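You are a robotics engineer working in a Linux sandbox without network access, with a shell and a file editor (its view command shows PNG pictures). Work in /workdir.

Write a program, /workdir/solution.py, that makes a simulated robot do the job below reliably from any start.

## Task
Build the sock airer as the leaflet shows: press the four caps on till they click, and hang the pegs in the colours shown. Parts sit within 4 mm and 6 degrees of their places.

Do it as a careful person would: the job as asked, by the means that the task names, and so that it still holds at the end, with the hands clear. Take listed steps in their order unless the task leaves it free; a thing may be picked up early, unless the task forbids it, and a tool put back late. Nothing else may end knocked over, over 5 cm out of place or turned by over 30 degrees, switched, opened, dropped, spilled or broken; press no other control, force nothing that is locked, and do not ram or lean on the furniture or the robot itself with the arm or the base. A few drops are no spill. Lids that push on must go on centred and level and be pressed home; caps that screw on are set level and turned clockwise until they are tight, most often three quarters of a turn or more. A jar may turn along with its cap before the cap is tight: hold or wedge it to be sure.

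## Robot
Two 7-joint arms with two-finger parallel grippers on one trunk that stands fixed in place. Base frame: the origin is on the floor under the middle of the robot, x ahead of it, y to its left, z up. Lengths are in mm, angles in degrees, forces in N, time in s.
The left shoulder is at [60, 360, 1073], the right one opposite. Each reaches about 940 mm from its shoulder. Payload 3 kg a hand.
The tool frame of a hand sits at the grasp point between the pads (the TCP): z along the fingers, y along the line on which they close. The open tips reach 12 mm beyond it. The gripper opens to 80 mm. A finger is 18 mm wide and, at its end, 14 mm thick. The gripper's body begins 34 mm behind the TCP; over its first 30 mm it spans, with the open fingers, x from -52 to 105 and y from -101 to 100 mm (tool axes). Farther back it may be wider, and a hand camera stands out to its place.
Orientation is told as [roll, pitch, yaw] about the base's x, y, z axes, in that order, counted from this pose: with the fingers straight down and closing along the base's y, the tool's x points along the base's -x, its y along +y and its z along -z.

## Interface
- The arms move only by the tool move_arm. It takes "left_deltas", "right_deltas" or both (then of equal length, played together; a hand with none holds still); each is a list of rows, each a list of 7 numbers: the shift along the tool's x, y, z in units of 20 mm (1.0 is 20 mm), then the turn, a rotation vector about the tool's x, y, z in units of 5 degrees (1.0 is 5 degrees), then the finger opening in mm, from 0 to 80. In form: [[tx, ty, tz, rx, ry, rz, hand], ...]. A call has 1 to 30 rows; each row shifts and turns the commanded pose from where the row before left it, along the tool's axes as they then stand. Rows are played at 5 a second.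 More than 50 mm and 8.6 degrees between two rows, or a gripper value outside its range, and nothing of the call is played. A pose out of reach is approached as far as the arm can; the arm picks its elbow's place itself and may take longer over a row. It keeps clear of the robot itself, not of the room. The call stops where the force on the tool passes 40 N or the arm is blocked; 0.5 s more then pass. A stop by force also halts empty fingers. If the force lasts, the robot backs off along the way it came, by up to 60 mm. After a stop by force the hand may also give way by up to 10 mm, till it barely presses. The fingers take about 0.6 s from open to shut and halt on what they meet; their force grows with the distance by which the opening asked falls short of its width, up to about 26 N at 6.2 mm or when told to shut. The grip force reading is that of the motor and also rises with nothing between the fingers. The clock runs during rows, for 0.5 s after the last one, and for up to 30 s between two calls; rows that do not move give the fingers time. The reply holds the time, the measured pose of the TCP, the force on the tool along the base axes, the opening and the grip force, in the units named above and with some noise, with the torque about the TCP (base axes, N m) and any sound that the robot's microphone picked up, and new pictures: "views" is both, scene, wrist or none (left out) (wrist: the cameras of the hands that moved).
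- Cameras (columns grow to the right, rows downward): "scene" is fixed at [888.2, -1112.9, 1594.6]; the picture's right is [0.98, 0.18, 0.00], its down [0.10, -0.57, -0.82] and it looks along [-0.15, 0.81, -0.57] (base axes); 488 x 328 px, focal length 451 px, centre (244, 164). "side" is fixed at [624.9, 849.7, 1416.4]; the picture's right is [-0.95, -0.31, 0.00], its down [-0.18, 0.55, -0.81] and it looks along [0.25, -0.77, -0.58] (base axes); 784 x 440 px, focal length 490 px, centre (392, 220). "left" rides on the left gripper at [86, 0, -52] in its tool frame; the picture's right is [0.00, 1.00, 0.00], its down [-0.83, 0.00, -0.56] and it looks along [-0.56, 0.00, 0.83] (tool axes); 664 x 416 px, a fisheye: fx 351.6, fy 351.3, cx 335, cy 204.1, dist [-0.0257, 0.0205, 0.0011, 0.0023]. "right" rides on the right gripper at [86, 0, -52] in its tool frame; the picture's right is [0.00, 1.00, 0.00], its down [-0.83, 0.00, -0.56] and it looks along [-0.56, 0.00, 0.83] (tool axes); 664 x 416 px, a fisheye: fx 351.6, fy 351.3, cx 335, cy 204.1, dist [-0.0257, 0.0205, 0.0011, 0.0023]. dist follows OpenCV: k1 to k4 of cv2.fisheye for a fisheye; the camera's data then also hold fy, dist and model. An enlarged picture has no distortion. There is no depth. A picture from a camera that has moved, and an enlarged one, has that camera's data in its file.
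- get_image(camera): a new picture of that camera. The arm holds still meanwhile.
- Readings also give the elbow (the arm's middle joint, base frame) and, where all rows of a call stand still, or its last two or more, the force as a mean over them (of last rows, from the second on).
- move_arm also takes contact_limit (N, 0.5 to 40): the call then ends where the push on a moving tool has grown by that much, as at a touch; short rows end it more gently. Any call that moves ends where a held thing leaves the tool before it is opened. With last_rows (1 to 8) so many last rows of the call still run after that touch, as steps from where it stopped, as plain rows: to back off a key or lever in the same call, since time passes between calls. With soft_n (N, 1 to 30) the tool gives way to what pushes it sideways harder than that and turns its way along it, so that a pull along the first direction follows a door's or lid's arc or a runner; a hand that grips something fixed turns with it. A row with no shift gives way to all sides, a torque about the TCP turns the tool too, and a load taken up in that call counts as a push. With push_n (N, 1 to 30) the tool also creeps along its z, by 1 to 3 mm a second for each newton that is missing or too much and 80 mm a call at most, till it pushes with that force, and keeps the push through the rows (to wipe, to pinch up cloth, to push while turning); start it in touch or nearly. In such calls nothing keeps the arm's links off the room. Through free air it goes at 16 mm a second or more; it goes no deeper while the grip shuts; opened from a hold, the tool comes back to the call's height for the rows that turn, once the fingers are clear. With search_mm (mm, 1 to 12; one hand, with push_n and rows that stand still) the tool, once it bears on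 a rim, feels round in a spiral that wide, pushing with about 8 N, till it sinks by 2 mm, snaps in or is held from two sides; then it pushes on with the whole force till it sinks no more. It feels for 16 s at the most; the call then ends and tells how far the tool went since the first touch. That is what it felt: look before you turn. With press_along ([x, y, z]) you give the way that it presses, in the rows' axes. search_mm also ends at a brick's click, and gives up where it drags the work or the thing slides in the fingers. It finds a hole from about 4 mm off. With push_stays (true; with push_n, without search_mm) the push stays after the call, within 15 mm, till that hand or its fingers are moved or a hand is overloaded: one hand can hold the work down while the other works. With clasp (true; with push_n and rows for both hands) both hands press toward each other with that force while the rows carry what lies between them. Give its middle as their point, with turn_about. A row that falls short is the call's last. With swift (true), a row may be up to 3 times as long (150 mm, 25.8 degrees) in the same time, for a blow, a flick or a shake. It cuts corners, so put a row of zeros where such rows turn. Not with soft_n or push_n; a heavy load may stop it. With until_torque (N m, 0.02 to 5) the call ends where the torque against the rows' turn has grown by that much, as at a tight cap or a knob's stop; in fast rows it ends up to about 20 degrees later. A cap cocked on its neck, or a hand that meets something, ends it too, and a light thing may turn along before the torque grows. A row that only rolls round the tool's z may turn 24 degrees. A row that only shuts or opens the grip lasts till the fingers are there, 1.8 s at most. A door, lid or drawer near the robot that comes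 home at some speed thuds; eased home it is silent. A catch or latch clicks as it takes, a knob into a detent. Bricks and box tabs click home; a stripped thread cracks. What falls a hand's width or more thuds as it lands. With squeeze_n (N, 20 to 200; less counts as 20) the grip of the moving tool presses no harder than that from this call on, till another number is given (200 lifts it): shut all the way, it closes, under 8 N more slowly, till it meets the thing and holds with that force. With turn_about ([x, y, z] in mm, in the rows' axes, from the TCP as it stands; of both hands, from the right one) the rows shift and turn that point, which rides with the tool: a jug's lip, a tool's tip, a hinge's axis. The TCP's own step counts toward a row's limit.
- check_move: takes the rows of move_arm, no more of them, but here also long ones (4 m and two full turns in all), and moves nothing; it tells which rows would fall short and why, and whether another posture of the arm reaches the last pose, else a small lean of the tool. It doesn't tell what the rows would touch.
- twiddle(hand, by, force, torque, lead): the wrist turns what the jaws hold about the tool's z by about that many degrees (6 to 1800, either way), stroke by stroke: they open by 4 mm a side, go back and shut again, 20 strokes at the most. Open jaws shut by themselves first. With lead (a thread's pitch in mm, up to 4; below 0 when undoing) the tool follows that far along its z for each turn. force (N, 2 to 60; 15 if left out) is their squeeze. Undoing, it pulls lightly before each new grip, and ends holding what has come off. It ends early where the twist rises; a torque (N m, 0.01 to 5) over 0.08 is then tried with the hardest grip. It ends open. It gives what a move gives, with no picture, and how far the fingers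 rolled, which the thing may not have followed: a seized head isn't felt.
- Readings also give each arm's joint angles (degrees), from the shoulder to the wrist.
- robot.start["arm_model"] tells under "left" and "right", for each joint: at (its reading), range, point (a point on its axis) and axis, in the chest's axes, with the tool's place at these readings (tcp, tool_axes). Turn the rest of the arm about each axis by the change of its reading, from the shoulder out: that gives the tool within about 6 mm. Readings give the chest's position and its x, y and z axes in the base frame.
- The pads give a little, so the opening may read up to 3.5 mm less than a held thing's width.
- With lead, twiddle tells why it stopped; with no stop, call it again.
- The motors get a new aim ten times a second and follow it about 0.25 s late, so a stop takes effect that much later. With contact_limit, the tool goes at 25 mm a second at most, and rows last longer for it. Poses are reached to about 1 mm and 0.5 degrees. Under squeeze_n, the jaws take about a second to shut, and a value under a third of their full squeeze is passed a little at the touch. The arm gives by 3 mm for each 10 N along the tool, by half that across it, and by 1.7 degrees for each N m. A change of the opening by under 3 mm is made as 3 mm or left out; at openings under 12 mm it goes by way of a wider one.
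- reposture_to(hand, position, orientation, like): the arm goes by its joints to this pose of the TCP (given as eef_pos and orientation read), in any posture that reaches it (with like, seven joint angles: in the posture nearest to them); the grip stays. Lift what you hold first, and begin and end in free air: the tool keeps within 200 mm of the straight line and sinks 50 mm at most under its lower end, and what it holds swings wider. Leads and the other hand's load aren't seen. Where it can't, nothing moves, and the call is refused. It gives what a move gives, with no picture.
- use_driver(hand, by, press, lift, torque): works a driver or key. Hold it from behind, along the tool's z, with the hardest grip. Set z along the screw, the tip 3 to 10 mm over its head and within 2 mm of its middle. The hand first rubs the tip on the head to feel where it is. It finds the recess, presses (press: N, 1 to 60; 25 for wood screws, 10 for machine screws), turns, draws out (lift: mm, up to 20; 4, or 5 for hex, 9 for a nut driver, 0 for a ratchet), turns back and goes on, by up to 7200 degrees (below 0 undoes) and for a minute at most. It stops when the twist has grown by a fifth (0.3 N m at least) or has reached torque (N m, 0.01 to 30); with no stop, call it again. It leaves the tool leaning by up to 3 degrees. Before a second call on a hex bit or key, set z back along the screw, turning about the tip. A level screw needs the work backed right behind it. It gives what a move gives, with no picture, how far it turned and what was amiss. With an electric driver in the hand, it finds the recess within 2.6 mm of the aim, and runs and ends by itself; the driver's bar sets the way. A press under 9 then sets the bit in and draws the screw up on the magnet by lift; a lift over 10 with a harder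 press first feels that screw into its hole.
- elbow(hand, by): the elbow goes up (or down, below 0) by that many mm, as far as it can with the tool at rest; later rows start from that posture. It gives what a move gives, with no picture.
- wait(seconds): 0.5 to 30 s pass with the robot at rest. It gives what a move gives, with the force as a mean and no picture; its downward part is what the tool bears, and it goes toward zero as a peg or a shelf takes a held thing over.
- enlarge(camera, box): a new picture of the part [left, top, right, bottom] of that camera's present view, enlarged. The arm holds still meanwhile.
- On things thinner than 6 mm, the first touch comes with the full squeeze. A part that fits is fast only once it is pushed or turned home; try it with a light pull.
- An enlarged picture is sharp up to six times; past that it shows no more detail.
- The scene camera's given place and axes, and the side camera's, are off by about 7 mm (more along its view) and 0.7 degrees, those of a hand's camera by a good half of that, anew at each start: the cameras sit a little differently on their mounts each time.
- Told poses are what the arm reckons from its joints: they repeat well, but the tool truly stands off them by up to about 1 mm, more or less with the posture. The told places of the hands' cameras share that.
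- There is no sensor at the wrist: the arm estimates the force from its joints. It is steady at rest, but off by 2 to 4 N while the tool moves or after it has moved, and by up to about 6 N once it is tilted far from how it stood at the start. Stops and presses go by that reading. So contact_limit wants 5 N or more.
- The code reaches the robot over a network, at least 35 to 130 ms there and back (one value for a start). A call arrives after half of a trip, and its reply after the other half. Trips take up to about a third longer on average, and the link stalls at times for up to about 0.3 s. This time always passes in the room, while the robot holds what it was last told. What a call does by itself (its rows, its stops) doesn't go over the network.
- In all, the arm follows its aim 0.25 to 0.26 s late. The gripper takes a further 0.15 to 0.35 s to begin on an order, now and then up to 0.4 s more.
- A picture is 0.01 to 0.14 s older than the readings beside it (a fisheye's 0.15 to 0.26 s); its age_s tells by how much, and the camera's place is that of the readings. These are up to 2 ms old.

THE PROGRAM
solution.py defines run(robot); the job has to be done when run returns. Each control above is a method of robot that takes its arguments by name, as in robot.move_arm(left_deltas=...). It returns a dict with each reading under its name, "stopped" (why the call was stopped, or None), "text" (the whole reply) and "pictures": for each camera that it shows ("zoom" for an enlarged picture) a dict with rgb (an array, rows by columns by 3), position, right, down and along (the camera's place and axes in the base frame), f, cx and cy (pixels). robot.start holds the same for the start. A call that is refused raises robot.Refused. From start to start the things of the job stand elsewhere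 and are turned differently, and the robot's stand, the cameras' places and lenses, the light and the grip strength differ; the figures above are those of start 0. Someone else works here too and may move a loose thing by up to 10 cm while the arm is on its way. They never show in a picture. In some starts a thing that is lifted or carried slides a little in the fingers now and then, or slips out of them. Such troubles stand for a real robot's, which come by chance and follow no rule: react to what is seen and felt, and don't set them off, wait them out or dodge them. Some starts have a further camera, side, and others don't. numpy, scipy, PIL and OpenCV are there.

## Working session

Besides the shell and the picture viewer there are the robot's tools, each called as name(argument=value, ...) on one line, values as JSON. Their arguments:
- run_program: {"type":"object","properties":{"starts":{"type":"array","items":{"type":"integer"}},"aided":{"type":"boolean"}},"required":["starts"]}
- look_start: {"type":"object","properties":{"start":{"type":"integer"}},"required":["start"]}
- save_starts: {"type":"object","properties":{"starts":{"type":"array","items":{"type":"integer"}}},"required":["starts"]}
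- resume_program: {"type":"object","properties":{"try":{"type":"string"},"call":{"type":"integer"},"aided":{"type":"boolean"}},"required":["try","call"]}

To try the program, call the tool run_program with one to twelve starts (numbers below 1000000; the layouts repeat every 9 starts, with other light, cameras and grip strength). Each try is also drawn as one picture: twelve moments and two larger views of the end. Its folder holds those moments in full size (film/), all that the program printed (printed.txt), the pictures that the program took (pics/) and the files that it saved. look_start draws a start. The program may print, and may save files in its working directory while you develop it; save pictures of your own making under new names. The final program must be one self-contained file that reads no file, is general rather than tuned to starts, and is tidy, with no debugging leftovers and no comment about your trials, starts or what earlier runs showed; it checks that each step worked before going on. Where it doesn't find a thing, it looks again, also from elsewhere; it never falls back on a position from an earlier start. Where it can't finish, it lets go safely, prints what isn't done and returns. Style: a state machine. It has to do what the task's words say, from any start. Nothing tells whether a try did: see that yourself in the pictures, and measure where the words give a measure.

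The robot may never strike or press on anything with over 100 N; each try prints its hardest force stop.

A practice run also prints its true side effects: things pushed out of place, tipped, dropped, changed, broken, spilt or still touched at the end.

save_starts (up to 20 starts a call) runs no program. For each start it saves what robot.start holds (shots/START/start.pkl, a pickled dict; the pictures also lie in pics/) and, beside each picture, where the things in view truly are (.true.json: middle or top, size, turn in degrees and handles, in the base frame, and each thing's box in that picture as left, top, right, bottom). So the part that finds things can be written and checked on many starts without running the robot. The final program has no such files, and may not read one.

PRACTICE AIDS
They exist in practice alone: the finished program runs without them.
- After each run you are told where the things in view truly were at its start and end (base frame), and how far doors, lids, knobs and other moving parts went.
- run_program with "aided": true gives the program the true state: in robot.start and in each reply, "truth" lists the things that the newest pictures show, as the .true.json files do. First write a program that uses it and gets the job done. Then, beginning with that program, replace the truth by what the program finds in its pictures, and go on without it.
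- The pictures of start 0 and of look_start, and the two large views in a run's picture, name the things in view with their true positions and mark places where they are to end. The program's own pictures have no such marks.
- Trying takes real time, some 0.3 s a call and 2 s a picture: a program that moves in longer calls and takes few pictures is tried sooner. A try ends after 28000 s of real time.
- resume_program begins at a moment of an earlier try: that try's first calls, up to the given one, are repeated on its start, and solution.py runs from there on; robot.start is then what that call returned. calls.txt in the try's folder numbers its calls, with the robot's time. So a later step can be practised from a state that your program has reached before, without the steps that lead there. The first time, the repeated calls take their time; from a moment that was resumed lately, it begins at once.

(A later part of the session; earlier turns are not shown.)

View /workdir/view/a.png

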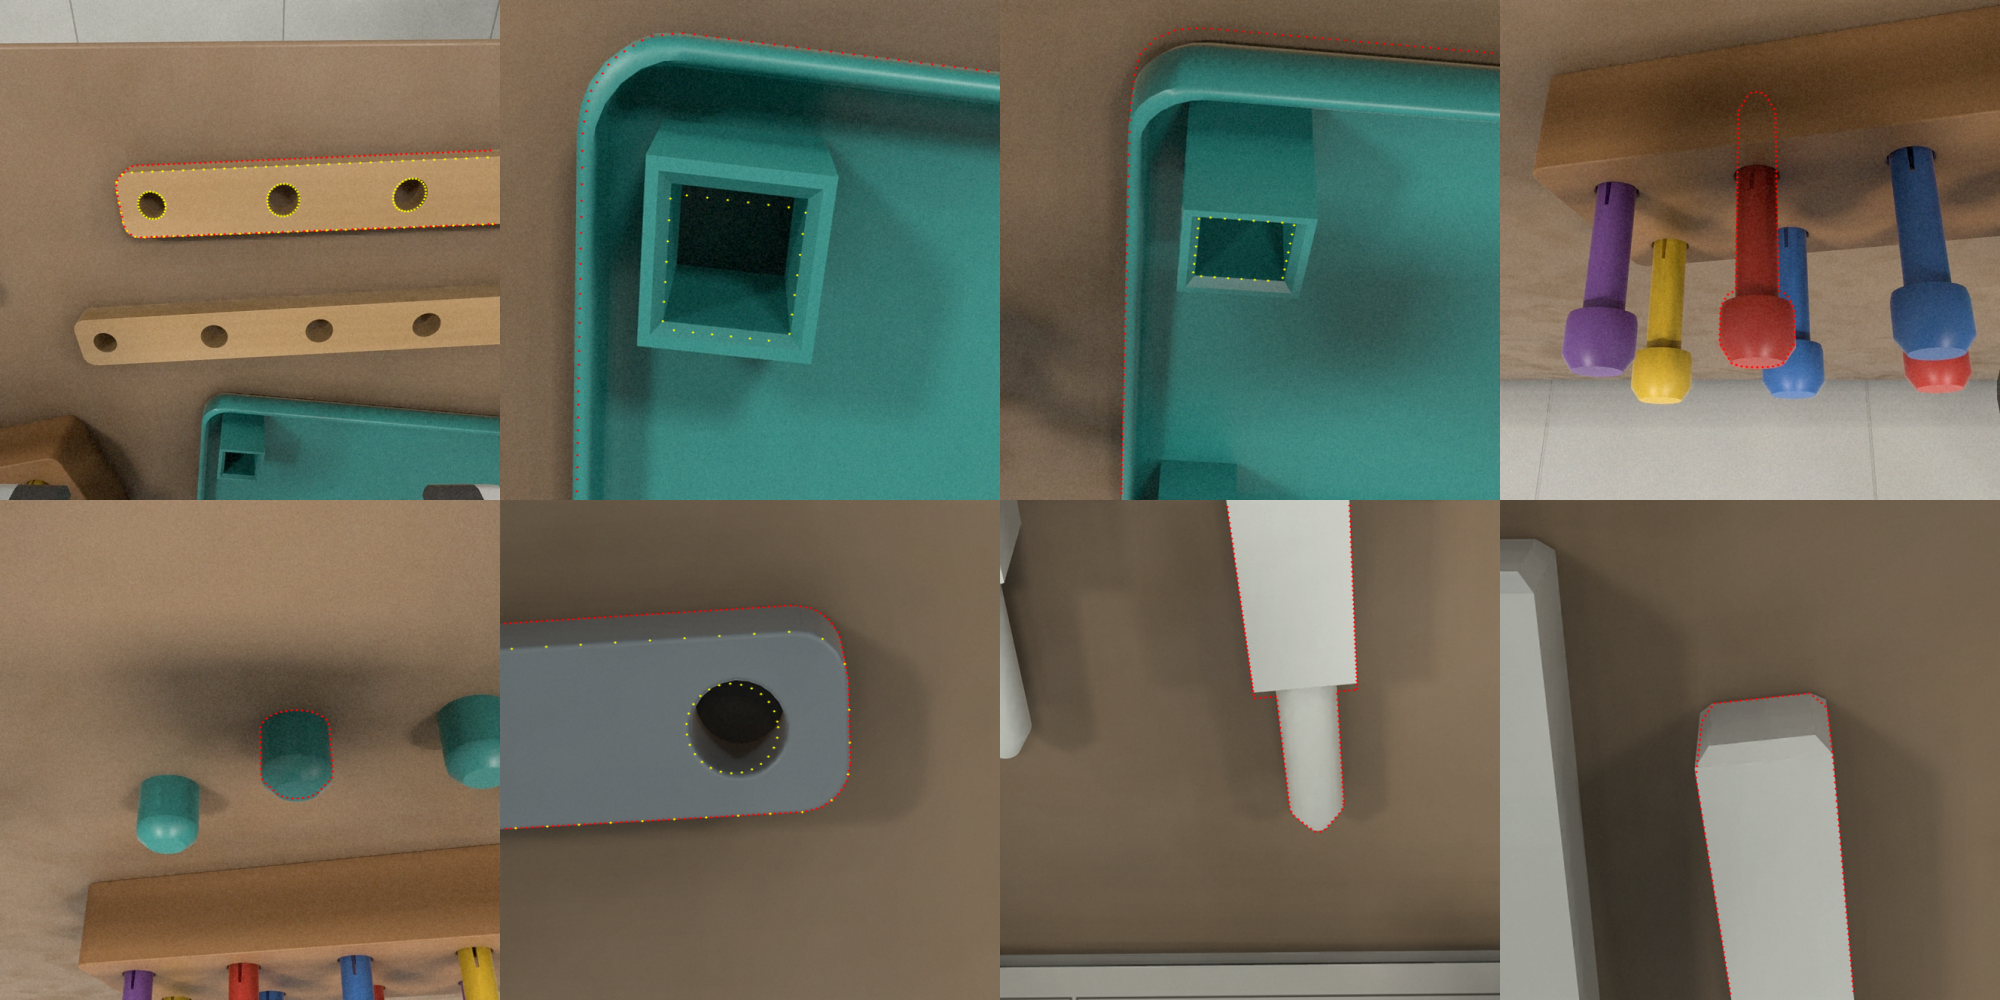

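```bash
cd /workdir; ls -la . src dev runs; wc -l src/*.py dev/*.py; cat src/a_geometry.py
```

```text
.:
total 44
drwxr-xr-x  9 agent agent 4096 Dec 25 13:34 .
drwxr-xr-x 22 root  root  4096 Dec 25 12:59 ..
drwxr-xr-x  2 agent agent 4096 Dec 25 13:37 dev
drwxr-xr-x  2 agent agent 4096 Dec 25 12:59 pics
drwxr-xr-x  7 agent agent 4096 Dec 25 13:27 runs
drwxr-xr-x 20 agent agent 4096 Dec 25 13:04 shots
-rw-r--r--  1 agent agent 6621 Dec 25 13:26 solution.py
drwxr-xr-x  2 agent agent 4096 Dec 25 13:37 src
drwxr-xr-x  3 agent agent 4096 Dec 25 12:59 start0
drwxr-xr-x  2 agent agent 4096 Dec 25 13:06 view

dev:
total 72
drwxr-xr-x 2 agent agent 4096 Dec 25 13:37 .
drwxr-xr-x 9 agent agent 4096 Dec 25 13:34 ..
-rw-r--r-- 1 agent agent 3116 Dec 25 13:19 cal1.py
-rw-r--r-- 1 agent agent 1661 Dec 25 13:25 col.py
-rw-r--r-- 1 agent agent  936 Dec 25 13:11 e1.py
-rw-r--r-- 1 agent agent  987 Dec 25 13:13 e2.py
-rw-r--r-- 1 agent agent 2114 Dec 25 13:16 e3.py
-rw-r--r-- 1 agent agent 2437 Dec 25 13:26 e4.py
-rw-r--r-- 1 agent agent  176 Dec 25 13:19 e_right0.npy
-rw-r--r-- 1 agent agent 1343 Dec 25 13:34 kfit.py
-rw-r--r-- 1 agent agent  294 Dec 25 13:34 ld.py
-rw-r--r-- 1 agent agent 2147 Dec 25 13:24 m1.py
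-rw-r--r-- 1 agent agent 1160 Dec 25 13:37 m2.py
-rw-r--r-- 1 agent agent  504 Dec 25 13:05 mont.py
-rw-r--r-- 1 agent agent  844 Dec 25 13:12 show.py
-rw-r--r-- 1 agent agent 1223 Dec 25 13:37 vt.py
-rw-r--r-- 1 agent agent 4184 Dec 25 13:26 xlib.py

runs:
total 28
drwxr-xr-x 7 agent agent 4096 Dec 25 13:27 .
drwxr-xr-x 9 agent agent 4096 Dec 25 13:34 ..
drwxr-xr-x 4 agent agent 4096 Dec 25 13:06 002_start0
drwxr-xr-x 4 agent agent 4096 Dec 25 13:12 003_start0
drwxr-xr-x 4 agent agent 4096 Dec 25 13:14 004_start0
drwxr-xr-x 4 agent agent 4096 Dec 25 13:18 005_start0
drwxr-xr-x 4 agent agent 4096 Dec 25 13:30 006_start0

src:
total 44
drwxr-xr-x 2 agent agent  4096 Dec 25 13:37 .
drwxr-xr-x 9 agent agent  4096 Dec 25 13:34 ..
-rw-r--r-- 1 agent agent  4382 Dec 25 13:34 a_geometry.py
-rw-r--r-- 1 agent agent  6361 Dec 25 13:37 b_kinematics.py
-rw-r--r-- 1 agent agent  6348 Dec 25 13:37 c_shapes.py
-rw-r--r-- 1 agent agent 10338 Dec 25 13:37 d_vision.py
  139 src/a_geometry.py
  123 src/b_kinematics.py
  137 src/c_shapes.py
  206 src/d_vision.py
   54 dev/cal1.py
   27 dev/col.py
   24 dev/e1.py
   27 dev/e2.py
   38 dev/e3.py
   44 dev/e4.py
   27 dev/kfit.py
    7 dev/ld.py
   29 dev/m1.py
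   20 dev/m2.py
   12 dev/mont.py
   16 dev/show.py
   17 dev/vt.py
   65 dev/xlib.py
 1012 total
"""Builds the sock airer that the leaflet shows.

The job runs as a state machine (class Builder).  Lengths are in mm, angles in
degrees, poses are 4 x 4 matrices in the robot's base frame.
"""
import itertools
from dataclasses import dataclass, field
from enum import Enum, auto

import cv2
import numpy as np
from scipy.optimize import linear_sum_assignment
from scipy.spatial.transform import Rotation

# --------------------------------------------------------------------------
# Geometry
# --------------------------------------------------------------------------

X, Y, UP = np.eye(3)
FINGERS_DOWN = np.diag([-1.0, 1.0, -1.0])


class Trouble(Exception):
    """A step did not work out; the state machine looks again and retries."""


def unit(v):
    v = np.asarray(v, float)
    return v / np.maximum(np.linalg.norm(v, axis=-1, keepdims=True), 1e-9)


def turn(axis, degrees):
    return Rotation.from_rotvec(np.radians(degrees) * np.asarray(axis, float)).as_matrix()


def pose_of(position=(0, 0, 0), axes=np.eye(3)):
    pose = np.eye(4)
    pose[:3, :3], pose[:3, 3] = axes, position
    return pose


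def flat_pose(x, y, z, yaw):
    return pose_of((x, y, z), turn(UP, yaw))


def shifted(pose, by):
    return pose_of(pose[:3, 3] + by, pose[:3, :3])


def raised(pose, by):
    return shifted(pose, by * UP)


def inverse(pose):
    return pose_of(-pose[:3, :3].T @ pose[:3, 3], pose[:3, :3].T)


def place(pose, points):
    return np.asarray(points, float) @ pose[:3, :3].T + pose[:3, 3]


def heading(vector):
    return np.degrees(np.arctan2(vector[1], vector[0]))


def direction(degrees):
    return turn(UP, degrees) @ X


def wrapped(degrees, period=360.0):
    return (degrees + period / 2) % period - period / 2


def angle_between(a, b):
    return np.degrees(np.arccos(np.clip(unit(a) @ unit(b), -1, 1)))


def apart(a, b):
    """Distance and angle between two poses."""
    angle = Rotation.from_matrix(a[:3, :3].T @ b[:3, :3]).magnitude()
    return np.linalg.norm(a[:3, 3] - b[:3, 3]), np.degrees(angle)


def aligning(a, b):
    """The shortest rotation that takes direction a to direction b."""
    axis = np.cross(a, b)
    if np.linalg.norm(axis) < 1e-6:
        axis = np.cross(a, X if abs(unit(a)[0]) < 0.9 else Y)
    return turn(unit(axis), angle_between(a, b))


def hand_axes(yaw, lean=0.0):
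    """Tool axes: straight down, turned by yaw, then leant so that the camera rises."""
    return turn(UP, yaw) @ turn(Y, lean) @ FINGERS_DOWN


def grid(*ranges):
    return np.array(list(itertools.product(*ranges)), float)


class Boxes:
    """A set of oriented boxes, for clearances and lines of sight."""

    def __init__(self, items):
        self.poses = np.array([pose for pose, _ in items]).reshape(-1, 4, 4)
        self.halves = np.array([half for _, half in items], float).reshape(-1, 3)

    def distance(self, points):
        """Signed distance from each point to the nearest box."""
        points = np.asarray(points, np.float32)
        flat = points.reshape(-1, 3)
        nearest = np.full(len(flat), 1e4, np.float32)
        for pose, half in zip(self.poses.astype(np.float32), self.halves.astype(np.float32)):
            a, b, c = (np.abs((flat - pose[:3, 3]) @ pose[:3, :3]) - half).T
            outside = np.sqrt(np.maximum(a, 0) ** 2 + np.maximum(b, 0) ** 2 + np.maximum(c, 0) ** 2)
            nearest = np.minimum(nearest, outside + np.minimum(np.maximum(np.maximum(a, b), c), 0))
        return nearest.reshape(points.shape[:-1])

    def hide(self, eye, points, margin=0.0):
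        """Which points have a box between them and the eye."""
        hidden = np.zeros(len(points), bool)
        for pose, half in zip(self.poses, self.halves + margin):
            start = (eye - pose[:3, 3]) @ pose[:3, :3]
            ray = (points - eye) @ pose[:3, :3] + 1e-9
            a, b = (-half - start) / ray, (half - start) / ray
            enter, leave = np.minimum(a, b).max(1), np.maximum(a, b).min(1)
            hidden |= (enter < leave) & (leave > 0) & (enter < 1 - 1.5 * margin / np.linalg.norm(ray, axis=1))
        return hidden


def box(xs, ys, zs):
    """An axis-parallel box as (pose, half sizes)."""
    spans = np.array([xs, ys, zs], float)
    return pose_of(spans.mean(1)), np.abs(spans[:, 1] - spans[:, 0]) / 2


def placed_boxes(pose, items):
    return [(pose @ local, half) for local, half in items]
```

```bash
cd /workdir; cat src/b_kinematics.py src/c_shapes.py
```

```text
# --------------------------------------------------------------------------
# The arm's kinematics and bulk
# --------------------------------------------------------------------------

TIP = 12.4            # how far the finger tips reach beyond the TCP
FINGER_HALF = 9.0     # half of a finger's width
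REST_POSTURE = np.array([0.0, 30.0, 0.0, 120.0, 0.0, 40.0, 0.0])
ELBOW_BEND = 46.0     # least bend of the elbow; straighter, the arm sticks


def balls(points, radius):
    return np.c_[points, np.full(len(points), radius)]


def finger_balls(opening):
    tips = grid((-7, 0, 7), (2, 7, 12), (10.4, 4, -3))
    shanks = grid((-6, 6), (5, 16), (-14,)), grid((-6, 6), (8, 22), (-27,))
    one = np.vstack([balls(tips, 2), balls(shanks[0], 5), balls(shanks[1], 6)])
    one[:, 1] += opening / 2
    return np.vstack([one, one * (1, -1, 1, 1)])


PALM_BALLS = np.vstack([
    balls(grid((-9, 9), np.linspace(-88, 88, 9), (-48,)), 14),
    balls(grid((0,), np.linspace(-72, 72, 5), (-78,)), 32),
    balls(grid((-38,), (-14, 14), (-58, -78, -98)), 15),
    [(92, 0, -62, 21), (70, 0, -82, 11), (50, 0, -96, 11)],
    balls(grid((0,), (0,), (-130, -170, -210, -245)), 52),
    balls(grid((0,), (-60, 60), (-122,)), 30)])


def hand_boxes(opening):
    """What the hand hides from its own camera, in the tool frame."""
    items = [box((-32, 32), (-102, 102), (-105, -38)), box((-18, 18), (-102, 102), (-40, -33))]
    for side in (1, -1):
        inner = opening / 2
        items.append(box((-9.5, 9.5), (side * inner, side * (inner + 14.5)), (-10, 9.5)))
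        items.append(box((-11, 11), (side * (inner + 6), side * (inner + 28)), (-36, -6)))
    return items


class Kinematics:
    """Forward and inverse kinematics of one arm, for many poses at a time."""

    def __init__(self, model, chest, inward):
        self.at = np.array(model["at"], float)
        self.low, self.high = np.array(model["range"], float).T
        self.points = place(chest, model["point"])
        self.axes = unit(np.array(model["axis"]) @ chest[:3, :3].T)
        axes = Rotation.from_matrix(np.array(model["tool_axes"]).T).as_matrix()
        self.tool = chest @ pose_of(model["tcp"], axes)
        self.shoulder = self.points[0]
        self.link_balls = self._link_balls(inward)

    def _link_balls(self, inward):
        """Balls round the forearm and wrist; the forearm's strut lies on the inner side."""
        wrist, back = self.points[5], unit(self.points[3] - self.points[5])
        along = self.axes[4] * np.sign(self.axes[4] @ back)
        strut = self.axes[5] * np.sign(self.axes[5] @ self.axes[3]) * inward
        spots = [(0, -5, 58), (0, 35, 58), (0, 75, 55), (55, 85, 42), (110, 80, 40), (165, 55, 52),
                 (215, 10, 62), (280, 0, 62), (345, 0, 62)]
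        items = [(*(wrist + a * along + b * strut), r) for a, b, r in spots]
        return np.array(items + [(*(self.points[3] + b * strut), 68) for b in (-50, 50)])

    def links(self, joints):
        """The motion of each link from the model's posture: (7, n, 4, 4)."""
        motion, result = np.broadcast_to(np.eye(4), (len(joints), 4, 4)), []
        for point, axis, angle in zip(self.points, self.axes, np.radians(joints - self.at).T):
            cross = np.cross(np.eye(3), axis)
            step = np.tile(np.eye(4), (len(joints), 1, 1))
            step[:, :3, :3] += (np.sin(angle)[:, None, None] * cross
                                + (1 - np.cos(angle))[:, None, None] * (cross @ cross))
            step[:, :3, 3] = point - step[:, :3, :3] @ point
            motion = motion @ step
            result.append(motion)
        return np.array(result)

    def _linearised(self, joints, poses):
        links = self.links(joints)
        tool = links[-1] @ self.tool
        axes = np.einsum("jnab,jb->nja", links[:, :, :3, :3], self.axes)
        points = np.einsum("jnab,jb->nja", links[:, :, :3, :3], self.points)
        points += links[:, :, :3, 3].transpose(1, 0, 2)
        jacobian = np.concatenate([np.cross(axes, tool[:, None, :3, 3] - points) / 400, axes], 2)
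        turns = Rotation.from_matrix(poses[:, :3, :3] @ tool[:, :3, :3].transpose(0, 2, 1)).as_rotvec()
        return jacobian.transpose(0, 2, 1), np.c_[(poses[:, :3, 3] - tool[:, :3, 3]) / 400, turns]

    def first_guess(self, poses):
        joints = np.tile(self.at, (len(poses), 1))
        joints[:, :6] = (0, 35, 0, 95, 0, 50)
        offset = poses[:, :3, 3] - self.shoulder
        joints[:, 0] = np.degrees(np.arctan2(offset[:, 1], offset[:, 0])) * np.sign(self.axes[0][2])
        links = self.links(joints)
        change = (links[-1] @ self.tool)[:, :3, :3].transpose(0, 2, 1) @ poses[:, :3, :3]
        roll = np.degrees(np.arctan2(change[:, 1, 0] - change[:, 0, 1], change[:, 0, 0] + change[:, 1, 1]))
        middle = (self.low[6] + self.high[6]) / 2
        roll *= np.sign(self.axes[6] @ self.tool[:3, 2])
        joints[:, 6] = middle + wrapped(joints[:, 6] + roll - middle)
        return joints

    def solve(self, poses, guess=None, rounds=30):
        """The postures that the arm would take at these poses, and their margins in degrees."""
        poses = np.asarray(poses)
        joints = self.first_guess(poses) if guess is None else np.array(guess, float)
        for _ in range(rounds):
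            jacobian, error = self._linearised(joints, poses)
            pull = -0.4 * np.radians(joints - REST_POSTURE)
            rest = error - np.einsum("nab,nb->na", jacobian, pull)
            gram = jacobian @ jacobian.transpose(0, 2, 1) + 1e-4 * np.eye(6)
            step = pull + np.einsum("nab,na->nb", jacobian, np.linalg.solve(gram, rest[..., None])[..., 0])
            joints += np.degrees(step / np.maximum(1, np.abs(step).max(1, keepdims=True) / 0.35))
            joints[:, 3] = np.maximum(joints[:, 3], ELBOW_BEND - 10)
        margins = np.minimum(joints - self.low, self.high - joints).min(1) - 8
        margins = np.minimum(margins, joints[:, 3] - ELBOW_BEND)
        missed = np.linalg.norm(self._linearised(joints, poses)[1], axis=1) > 0.02
        return joints, np.where(missed, -90.0, margins)

    def arm_balls(self, joints):
        """Centres of the forearm's balls in these postures: (n, balls, 3)."""
        forearm = self.links(joints)[4]
        return self.link_balls[:, :3] @ forearm[:, :3, :3].transpose(0, 2, 1) + forearm[:, None, :3, 3]


# --------------------------------------------------------------------------
# The parts of the kit
# --------------------------------------------------------------------------

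TABLE = 740.0
TRAY_HALF = np.array([95.0, 150.0])
TRAY_FLOOR, TRAY_RIM, SOCKET_TOP = 6.0, 14.0, 36.0
SOCKET_X, SOCKET_Y, SOCKET_HALF = 72.0, 128.0, 11.3
LEG_SHOULDER, LEG_LENGTH = 174.0, 212.0
SLAT = 12.0           # thickness of rails and bars
PEG_HOLES = (75.0, 25.0, -25.0, -75.0)
PEG_NECK, PEG_LENGTH, PEG_IN_BLOCK = 66.0, 83.0, 5.0
CAP_HEIGHT = 19.0

# Colours as log(R/G) and log(B/G) less those of the table, and how far they may stray.
COLOURS = {
    "table": (0.0, 0.0, 0.10), "teal": (-1.05, 0.21, 0.62), "white": (-0.20, 0.20, 0.15),
    "grey": (-0.27, 0.28, 0.17), "wood": (0.03, -0.15, 0.11), "red": (0.90, 0.10, 0.42),
    "yellow": (0.03, -1.05, 0.55), "purple": (0.17, 0.85, 0.36), "blue": (-0.58, 0.73, 0.36)}
PEG_COLOURS = ("red", "yellow", "purple", "blue")


def ring(radius, z, centre=(0, 0), count=32):
    angles = np.linspace(0, 2 * np.pi, count, endpoint=False)
    return np.c_[centre[0] + radius * np.cos(angles), centre[1] + radius * np.sin(angles), np.full(count, z)]


def lathe(*profile):
    return np.vstack([ring(radius, z) for radius, z in profile])


def rounded(half_x, half_y, radius, z):
    """The corners of a rectangle with rounded corners, counter-clockwise."""
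    arcs = []
    for quarter, (sx, sy) in enumerate(((1, 1), (-1, 1), (-1, -1), (1, -1))):
        angles = np.radians(90 * quarter + np.linspace(0, 90, 5))
        arcs.append(np.c_[sx * (half_x - radius) + radius * np.cos(angles),
                          sy * (half_y - radius) + radius * np.sin(angles), np.full(5, z)])
    return np.vstack(arcs)


def along_loop(corners, spacing):
    """Evenly spaced points on a closed line, and its tangents there."""
    loop = np.vstack([corners, corners[:1]])
    steps = np.diff(loop, axis=0)
    run = np.r_[0, np.cumsum(np.linalg.norm(steps, axis=1))]
    at = np.arange(spacing / 2, run[-1], spacing)
    index = np.searchsorted(run, at) - 1
    return loop[index] + unit(steps[index]) * (at - run[index])[:, None], unit(steps[index])


def face_edges(loops):
    """Edge points of a flat face, as rows of point, way out of the face, and face normal."""
    rows = []
    for corners, spacing, is_hole, normal in loops:
        points, tangents = along_loop(corners, spacing)
        out = np.cross(tangents, UP) * (-1 if is_hole else 1)
        rows.append(np.c_[points, out, np.tile(normal, (len(points), 1))])
    return np.vstack(rows)


@dataclass
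class Shape:
    """What a part looks like and how much room it takes, in its own frame."""
    solids: list                 # convex pieces, for the outline
    boxes: list                  # for clearances and lines of sight
    creases: np.ndarray = field(default_factory=lambda: np.zeros((0, 9)))
    axis: int = 2                # the long axis, or the axis of a round part
    width: float = 0.0           # across the fingers

    def __post_init__(self):
        self.corners = np.vstack(self.solids or [self.creases[:, :3]])
        self.centre = (self.corners.min(0) + self.corners.max(0)) / 2
        skins = [place(pose, grid(*[np.linspace(-h, h, max(2, int(h / 7) + 1)) for h in half]))
                 for pose, half in self.boxes]
        self.skin = np.vstack(skins or [self.corners])


def slat_shape(half_length, half_width, holes):
    loops = []
    for side in (1, -1):
        z = side * SLAT / 2
        loops.append((rounded(half_length, half_width, 6, z), 4.0, False, side * UP))
        loops += [(ring(radius, z, (x, 0)), 1.3, True, side * UP) for x, radius in holes]
    body = np.vstack([rounded(half_length, half_width, 6, z) for z in (-SLAT / 2, SLAT / 2)])
    inner = half_length / 3
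    solids = [np.c_[np.clip(body[:, 0], low, high), body[:, 1:]]
              for low, high in ((-half_length, -inner), (-inner, inner), (inner, half_length))]
    bulk = box((-half_length, half_length), (-half_width, half_width), (-SLAT / 2, SLAT / 2))
    return Shape(solids, [bulk], face_edges(loops), axis=0, width=2 * half_width)


def base_shape():
    hx, hy = TRAY_HALF
    levels = ((0.0, 1.0), (0.0, TRAY_RIM - 1.5), (1.5, TRAY_RIM))
    solids = [np.vstack([rounded(hx - inset, hy - inset, 12 - inset, z) for inset, z in levels])]
    boxes = [box((-hx, hx), (-hy, hy), (0, TRAY_FLOOR))]
    loops = []
    for side in (1, -1):
        boxes.append(box((side * (hx - 3), side * hx), (-hy, hy), (0, TRAY_RIM)))
        boxes.append(box((-hx, hx), (side * (hy - 3), side * hy), (0, TRAY_RIM)))
    for x, y in grid((SOCKET_X, -SOCKET_X), (SOCKET_Y, -SOCKET_Y)):
        xs, ys = (x - SOCKET_HALF, x + SOCKET_HALF), (y - SOCKET_HALF, y + SOCKET_HALF)
        solids.append(grid(xs, ys, (TRAY_FLOOR, SOCKET_TOP)))
        boxes.append(box(xs, ys, (0, SOCKET_TOP)))
        loops.append((rounded(8.3, 8.3, 0.1, SOCKET_TOP - 2) + (x, y, 0), 2.5, True, UP))
    return Shape(solids, boxes, face_edges(loops), axis=1)


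def leg_shape():
    def square(half, *heights):
        return grid((-half, half), (-half, half), heights)
    solids = [np.vstack([square(6, 0), square(8, 3, 60)]), square(8, 60, 120), square(8, 120, LEG_SHOULDER),
              lathe((5, LEG_SHOULDER), (5, LEG_LENGTH - 6), (1.5, LEG_LENGTH))]
    boxes = [box((-8, 8), (-8, 8), (0, LEG_SHOULDER)), box((-5, 5), (-5, 5), (LEG_SHOULDER, LEG_LENGTH))]
    return Shape(solids, boxes, width=16.0)


def peg_shape():
    solids = [lathe((3, 0), (5.9, 6), (5.9, PEG_NECK)),
              lathe((8.5, PEG_NECK), (10, PEG_NECK + 3), (10, PEG_LENGTH - 5), (7, PEG_LENGTH))]
    boxes = [box((-5.5, 5.5), (-5.5, 5.5), (0, PEG_NECK)), box((-9.5, 9.5), (-9.5, 9.5), (PEG_NECK, PEG_LENGTH))]
    return Shape(solids, boxes, width=20.0)


def cap_shape():
    solid = lathe((10, 0), (10, CAP_HEIGHT - 4), (6.5, CAP_HEIGHT))
    return Shape([solid], [box((-9.5, 9.5), (-9.5, 9.5), (0, CAP_HEIGHT))], width=20.0)


SHAPES = {
    "base": base_shape(), "leg": leg_shape(), "peg": peg_shape(), "cap": cap_shape(),
    "rail": slat_shape(86, 11, [(SOCKET_X, 5.5), (-SOCKET_X, 5.5)]),
    "bar": slat_shape(141, 13, [(SOCKET_Y, 5.5), (-SOCKET_Y, 5.5)] + [(x, 6.4) for x in PEG_HOLES])}
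KIT_COLOURS = {"base": "teal", "leg": "white", "rail": "grey", "bar": "wood", "cap": "teal"}
```

```bash
cd /workdir; cat src/d_vision.py
```

```text
# --------------------------------------------------------------------------
# Pictures, and fitting shapes to their edges
# --------------------------------------------------------------------------

def tones(rgb):
    """log(R/G), log(B/G) and log brightness: shade changes only the last."""
    logs = np.log(np.maximum(rgb, 0) + 2)
    return np.stack([logs[..., 0] - logs[..., 1], logs[..., 2] - logs[..., 1], logs[..., 1]], -1)


def likeness(tone, colour):
    """Near 1 where the tone (less the table's) has that colour, near 0 elsewhere."""
    red, blue, spread = COLOURS[colour]
    off = np.hypot(tone[..., 0] - red, tone[..., 1] - blue) / spread
    return 1 / (1 + off ** 4)


class Lens:
    """Maps points to pixels for a camera at a pose (x right, y down, z ahead)."""

    def __init__(self, picture, pose):
        self.pose, self.eye = pose, pose[:3, 3]
        self.size = np.array(picture["rgb"].shape[1::-1])
        self.focus = np.array([picture["f"], picture.get("fy", picture["f"])])
        self.centre = np.array([picture["cx"], picture["cy"]]) - 0.5
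        self.bend = picture["dist"] if picture.get("model") == "fisheye" else None

    def depth(self, points):
        return (points - self.eye) @ self.pose[:3, 2]

    def pixels(self, points):
        local = (np.asarray(points, float) - self.eye) @ self.pose[:3, :3]
        if self.bend is None:
            return self.centre + self.focus * local[..., :2] / np.maximum(local[..., 2:], 1.0)
        side = np.linalg.norm(local[..., :2], axis=-1, keepdims=True) + 1e-9
        angle = np.minimum(np.arctan2(side, local[..., 2:]), 1.5)
        angle = angle * (1 + sum(k * angle ** (2 * i + 2) for i, k in enumerate(self.bend)))
        return self.centre + self.focus * local[..., :2] * angle / side

    def rays(self, pixels):
        flat = (np.asarray(pixels, float) - self.centre) / self.focus
        if self.bend is not None:
            bent = np.linalg.norm(flat, axis=-1, keepdims=True) + 1e-9
            angle = bent
            for _ in range(6):
                angle = bent / (1 + sum(k * angle ** (2 * i + 2) for i, k in enumerate(self.bend)))
            flat = flat * np.tan(angle) / bent
        return unit(np.concatenate([flat, np.ones_like(flat[..., :1])], -1) @ self.pose[:3, :3].T)

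    def on_level(self, pixels, z):
        rays = self.rays(pixels)
        return self.eye + rays * (z - self.eye[2]) / np.minimum(rays[..., 2:], -1e-6)

    def frames(self, pixels, margin=0.0):
        return np.all((pixels >= margin) & (pixels <= self.size - 1 - margin), axis=-1)


class View(Lens):
    """A picture with its camera, the table's tone in it, and the hand that is in the way."""

    def __init__(self, picture, pose, table_tone, hand=()):
        super().__init__(picture, pose)
        self.rgb = picture["rgb"].astype(np.float32)
        self.table_tone, self.hand = table_tone, list(hand)

    def sample(self, pixels, image=None):
        pixels = np.asarray(pixels, np.float32)
        rows = pixels.reshape(len(pixels), -1, 2)
        image = self.rgb if image is None else image
        values = cv2.remap(image, rows[..., 0], rows[..., 1], cv2.INTER_LINEAR, borderMode=cv2.BORDER_REPLICATE)
        return values.reshape(pixels.shape[:-1] + image.shape[2:])

    def tone_image(self, blur=1.0):
        return tones(cv2.GaussianBlur(self.rgb, (0, 0), blur)) - self.table_tone.astype(np.float32)


@dataclass
class Fit:
    pose: np.ndarray
    support: float = 0.0     # the share of the visible edge points that lie on an edge
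    seen: int = 0            # how many edge points were visible

    def good(self, support=0.55, seen=25):
        return self.support >= support and self.seen >= seen


def outline(view, shape, pose, spacing=7.0):
    """Points of the shape on its outline in this view, and the outward ways in the picture."""
    hulls, points, normals = [], [np.zeros((0, 3))], [np.zeros((0, 2))]
    for solid in shape.solids:
        world = place(pose, solid)
        if view.depth(world).min() < 8:
            continue
        pixels = view.pixels(world)
        order = cv2.convexHull(pixels.astype(np.float32), returnPoints=False)[:, 0]
        if len(order) < 3:
            continue
        loop = np.r_[order, order[:1]]
        steps = np.diff(pixels[loop], axis=0)
        lengths = np.linalg.norm(steps, axis=1) + 1e-9
        run = np.r_[0, np.cumsum(lengths)]
        at = np.arange(spacing / 2, run[-1], max(spacing, run[-1] / 500))
        index = np.searchsorted(run, at) - 1
        share = ((at - run[index]) / lengths[index])[:, None]
        points.append(solid[loop[index]] * (1 - share) + solid[loop[index + 1]] * share)
        out = unit(steps)[:, ::-1] * (1, -1)
        out *= np.sign(np.sum(out * (pixels[order] - pixels[order].mean(0)), axis=1, keepdims=True))
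        normals.append(out[index])
        hulls.append((out, np.sum(out * pixels[order], axis=1)))
    points, normals = np.vstack(points), np.vstack(normals)
    beyond = view.pixels(place(pose, points)) + 1.5 * normals
    free = np.ones(len(points), bool)
    for out, limits in hulls:
        free &= np.any(beyond @ out.T > limits, axis=1)
    return points[free], normals[free]


def edge_points(view, shape, pose, blockers):
    """The shape's visible edge points, their outward ways, and which of them are creases."""
    points, normals = outline(view, shape, pose)
    creases = shape.creases
    at = place(pose, creases[:, :3])
    facing = np.sum(unit(view.eye - at) * (creases[:, 6:] @ pose[:3, :3].T), axis=1) > 0.2
    creases, at = creases[facing], at[facing]
    tangents = np.cross(creases[:, 3:6], creases[:, 6:]) @ pose[:3, :3].T
    across = unit(view.pixels(at + 0.1 * tangents) - view.pixels(at))[:, ::-1] * (1, -1)
    outward = view.pixels(at + 0.1 * creases[:, 3:6] @ pose[:3, :3].T) - view.pixels(at)
    across *= np.sign(np.sum(across * outward, axis=1, keepdims=True))
    is_crease = np.r_[np.zeros(len(points), bool), np.ones(len(creases), bool)]
    points, normals = np.vstack([points, creases[:, :3]]), np.vstack([normals, across])
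    world = place(pose, points)
    visible = view.frames(view.pixels(world), 6) & (view.depth(world) > 8)
    visible[visible] = ~blockers.hide(view.eye, world[visible], 1.0)
    return points[visible], normals[visible], is_crease[visible]


def edge_candidates(view, pixels, normals, is_crease, colour, reach):
    """Along each normal: the places of edges, and how well each suits the part's edge."""
    steps = np.arange(-reach - 6, reach + 7)
    line = pixels[:, None] + steps[:, None] * normals[:, None]
    tangents = (normals[:, ::-1] * (1, -1))[:, None]
    profile = np.mean([view.sample(line + s * tangents) for s in (-2.4, -1.2, 0, 1.2, 2.4)], axis=0)
    smooth = cv2.GaussianBlur(profile, (7, 1), 1.0)
    slope = np.linalg.norm(np.gradient(smooth, axis=1), axis=2)
    means = tones(cv2.blur(profile, (3, 1))) - view.table_tone
    inside, outside = np.roll(means, 3, axis=1), np.roll(means, -3, axis=1)
    darker = np.clip((inside[..., 2] - outside[..., 2]) / 0.3, 0, 1)
    contrast = np.clip(np.linalg.norm(inside - outside, axis=2) / 0.25, 0, 1)
    if colour is None:
        suits = contrast
    else:
        own, other = likeness(inside, colour), likeness(outside, colour)
        change = np.clip(own - other, 0, 1)
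        suits = np.where(is_crease[:, None], own * np.maximum(darker, 0.6 * change),
                         np.maximum(change * contrast, 0.3 * own * contrast))
    left, right = np.roll(slope, 1, axis=1), np.roll(slope, -1, axis=1)
    peak = (slope >= left) & (slope > right) & (np.abs(steps) <= reach) & view.frames(line, 3)
    strongest = cv2.dilate(slope, np.ones((1, 9), np.uint8))
    suits = suits * peak * (slope / (strongest + 1e-6)) ** 2 * slope / (slope + 0.02 * smooth.mean(2) + 0.3)
    return steps + 0.5 * (left - right) / np.minimum(left - 2 * slope + right, -1e-6) * peak, suits


def fit_shape(sights, colour, pose, slack, reach=5.0, frame=np.eye(3), pivot=None, blockers=()):
    """Moves a part from its guessed pose till its edges lie on those of the pictures.

    sights are pairs of a view and a shape; slack says how far the part may shift along
    and turn about the axes of frame; reach is how far an edge is sought.
    """
    pivot = place(pose, sights[0][1].centre) if pivot is None else pivot
    slack = np.asarray(slack, float)

    def moved(change):
        axes = Rotation.from_rotvec(frame @ np.radians(change[3:] * slack[3:])).as_matrix()
        return pose_of(pivot + frame @ (change[:3] * slack[:3]) - axes @ pivot, axes) @ pose

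    change, result = np.zeros(6), Fit(pose)
    for span in np.geomspace(reach, 0.7, 7):
        now, rows = moved(change), []
        nudged = [moved(change + 1e-3 * e) for e in np.eye(6)]
        for view, shape in sights:
            points, normals, is_crease = edge_points(view, shape, now, Boxes(view.hand + list(blockers)))
            if not len(points):
                continue
            pixels = view.pixels(place(now, points))
            scale = view.focus[0] / view.depth(place(now, points))
            window = np.maximum(span * scale, 2.5)
            places, suits = edge_candidates(view, pixels, normals, is_crease, colour, int(min(window.max(), 90)))
            best = np.argmax(suits * np.exp(-(places / window[:, None]) ** 2), axis=1)
            pick = np.arange(len(points)), best
            slopes = [np.sum((view.pixels(place(p, points)) - pixels) * normals, axis=1) * 1e3 for p in nudged]
            unit_error = np.maximum(0.25 * span * scale, 0.6)
            rows.append(np.c_[np.c_[np.array(slopes).T, places[pick]] / unit_error[:, None], suits[pick]])
        if sum(len(r) for r in rows) < 8:
            return Fit(pose)
        rows = np.vstack(rows)
        slopes, offsets, suits = rows[:, :6], rows[:, 6], rows[:, 7]
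        step = np.zeros(6)
        for width in (4.0, 2.0, 1.5, 1.0, 1.0):
            weights = suits / (1 + ((offsets - slopes @ step) / width) ** 2) ** 2
            step = np.linalg.solve((slopes.T * weights) @ slopes + np.eye(6), (slopes.T * weights) @ offsets - change)
        change = change + step
        hits = (np.abs(offsets - slopes @ step) < 2.2) & (suits > 0.08)
        result = Fit(moved(change), hits.mean(), len(hits))
    return result
```

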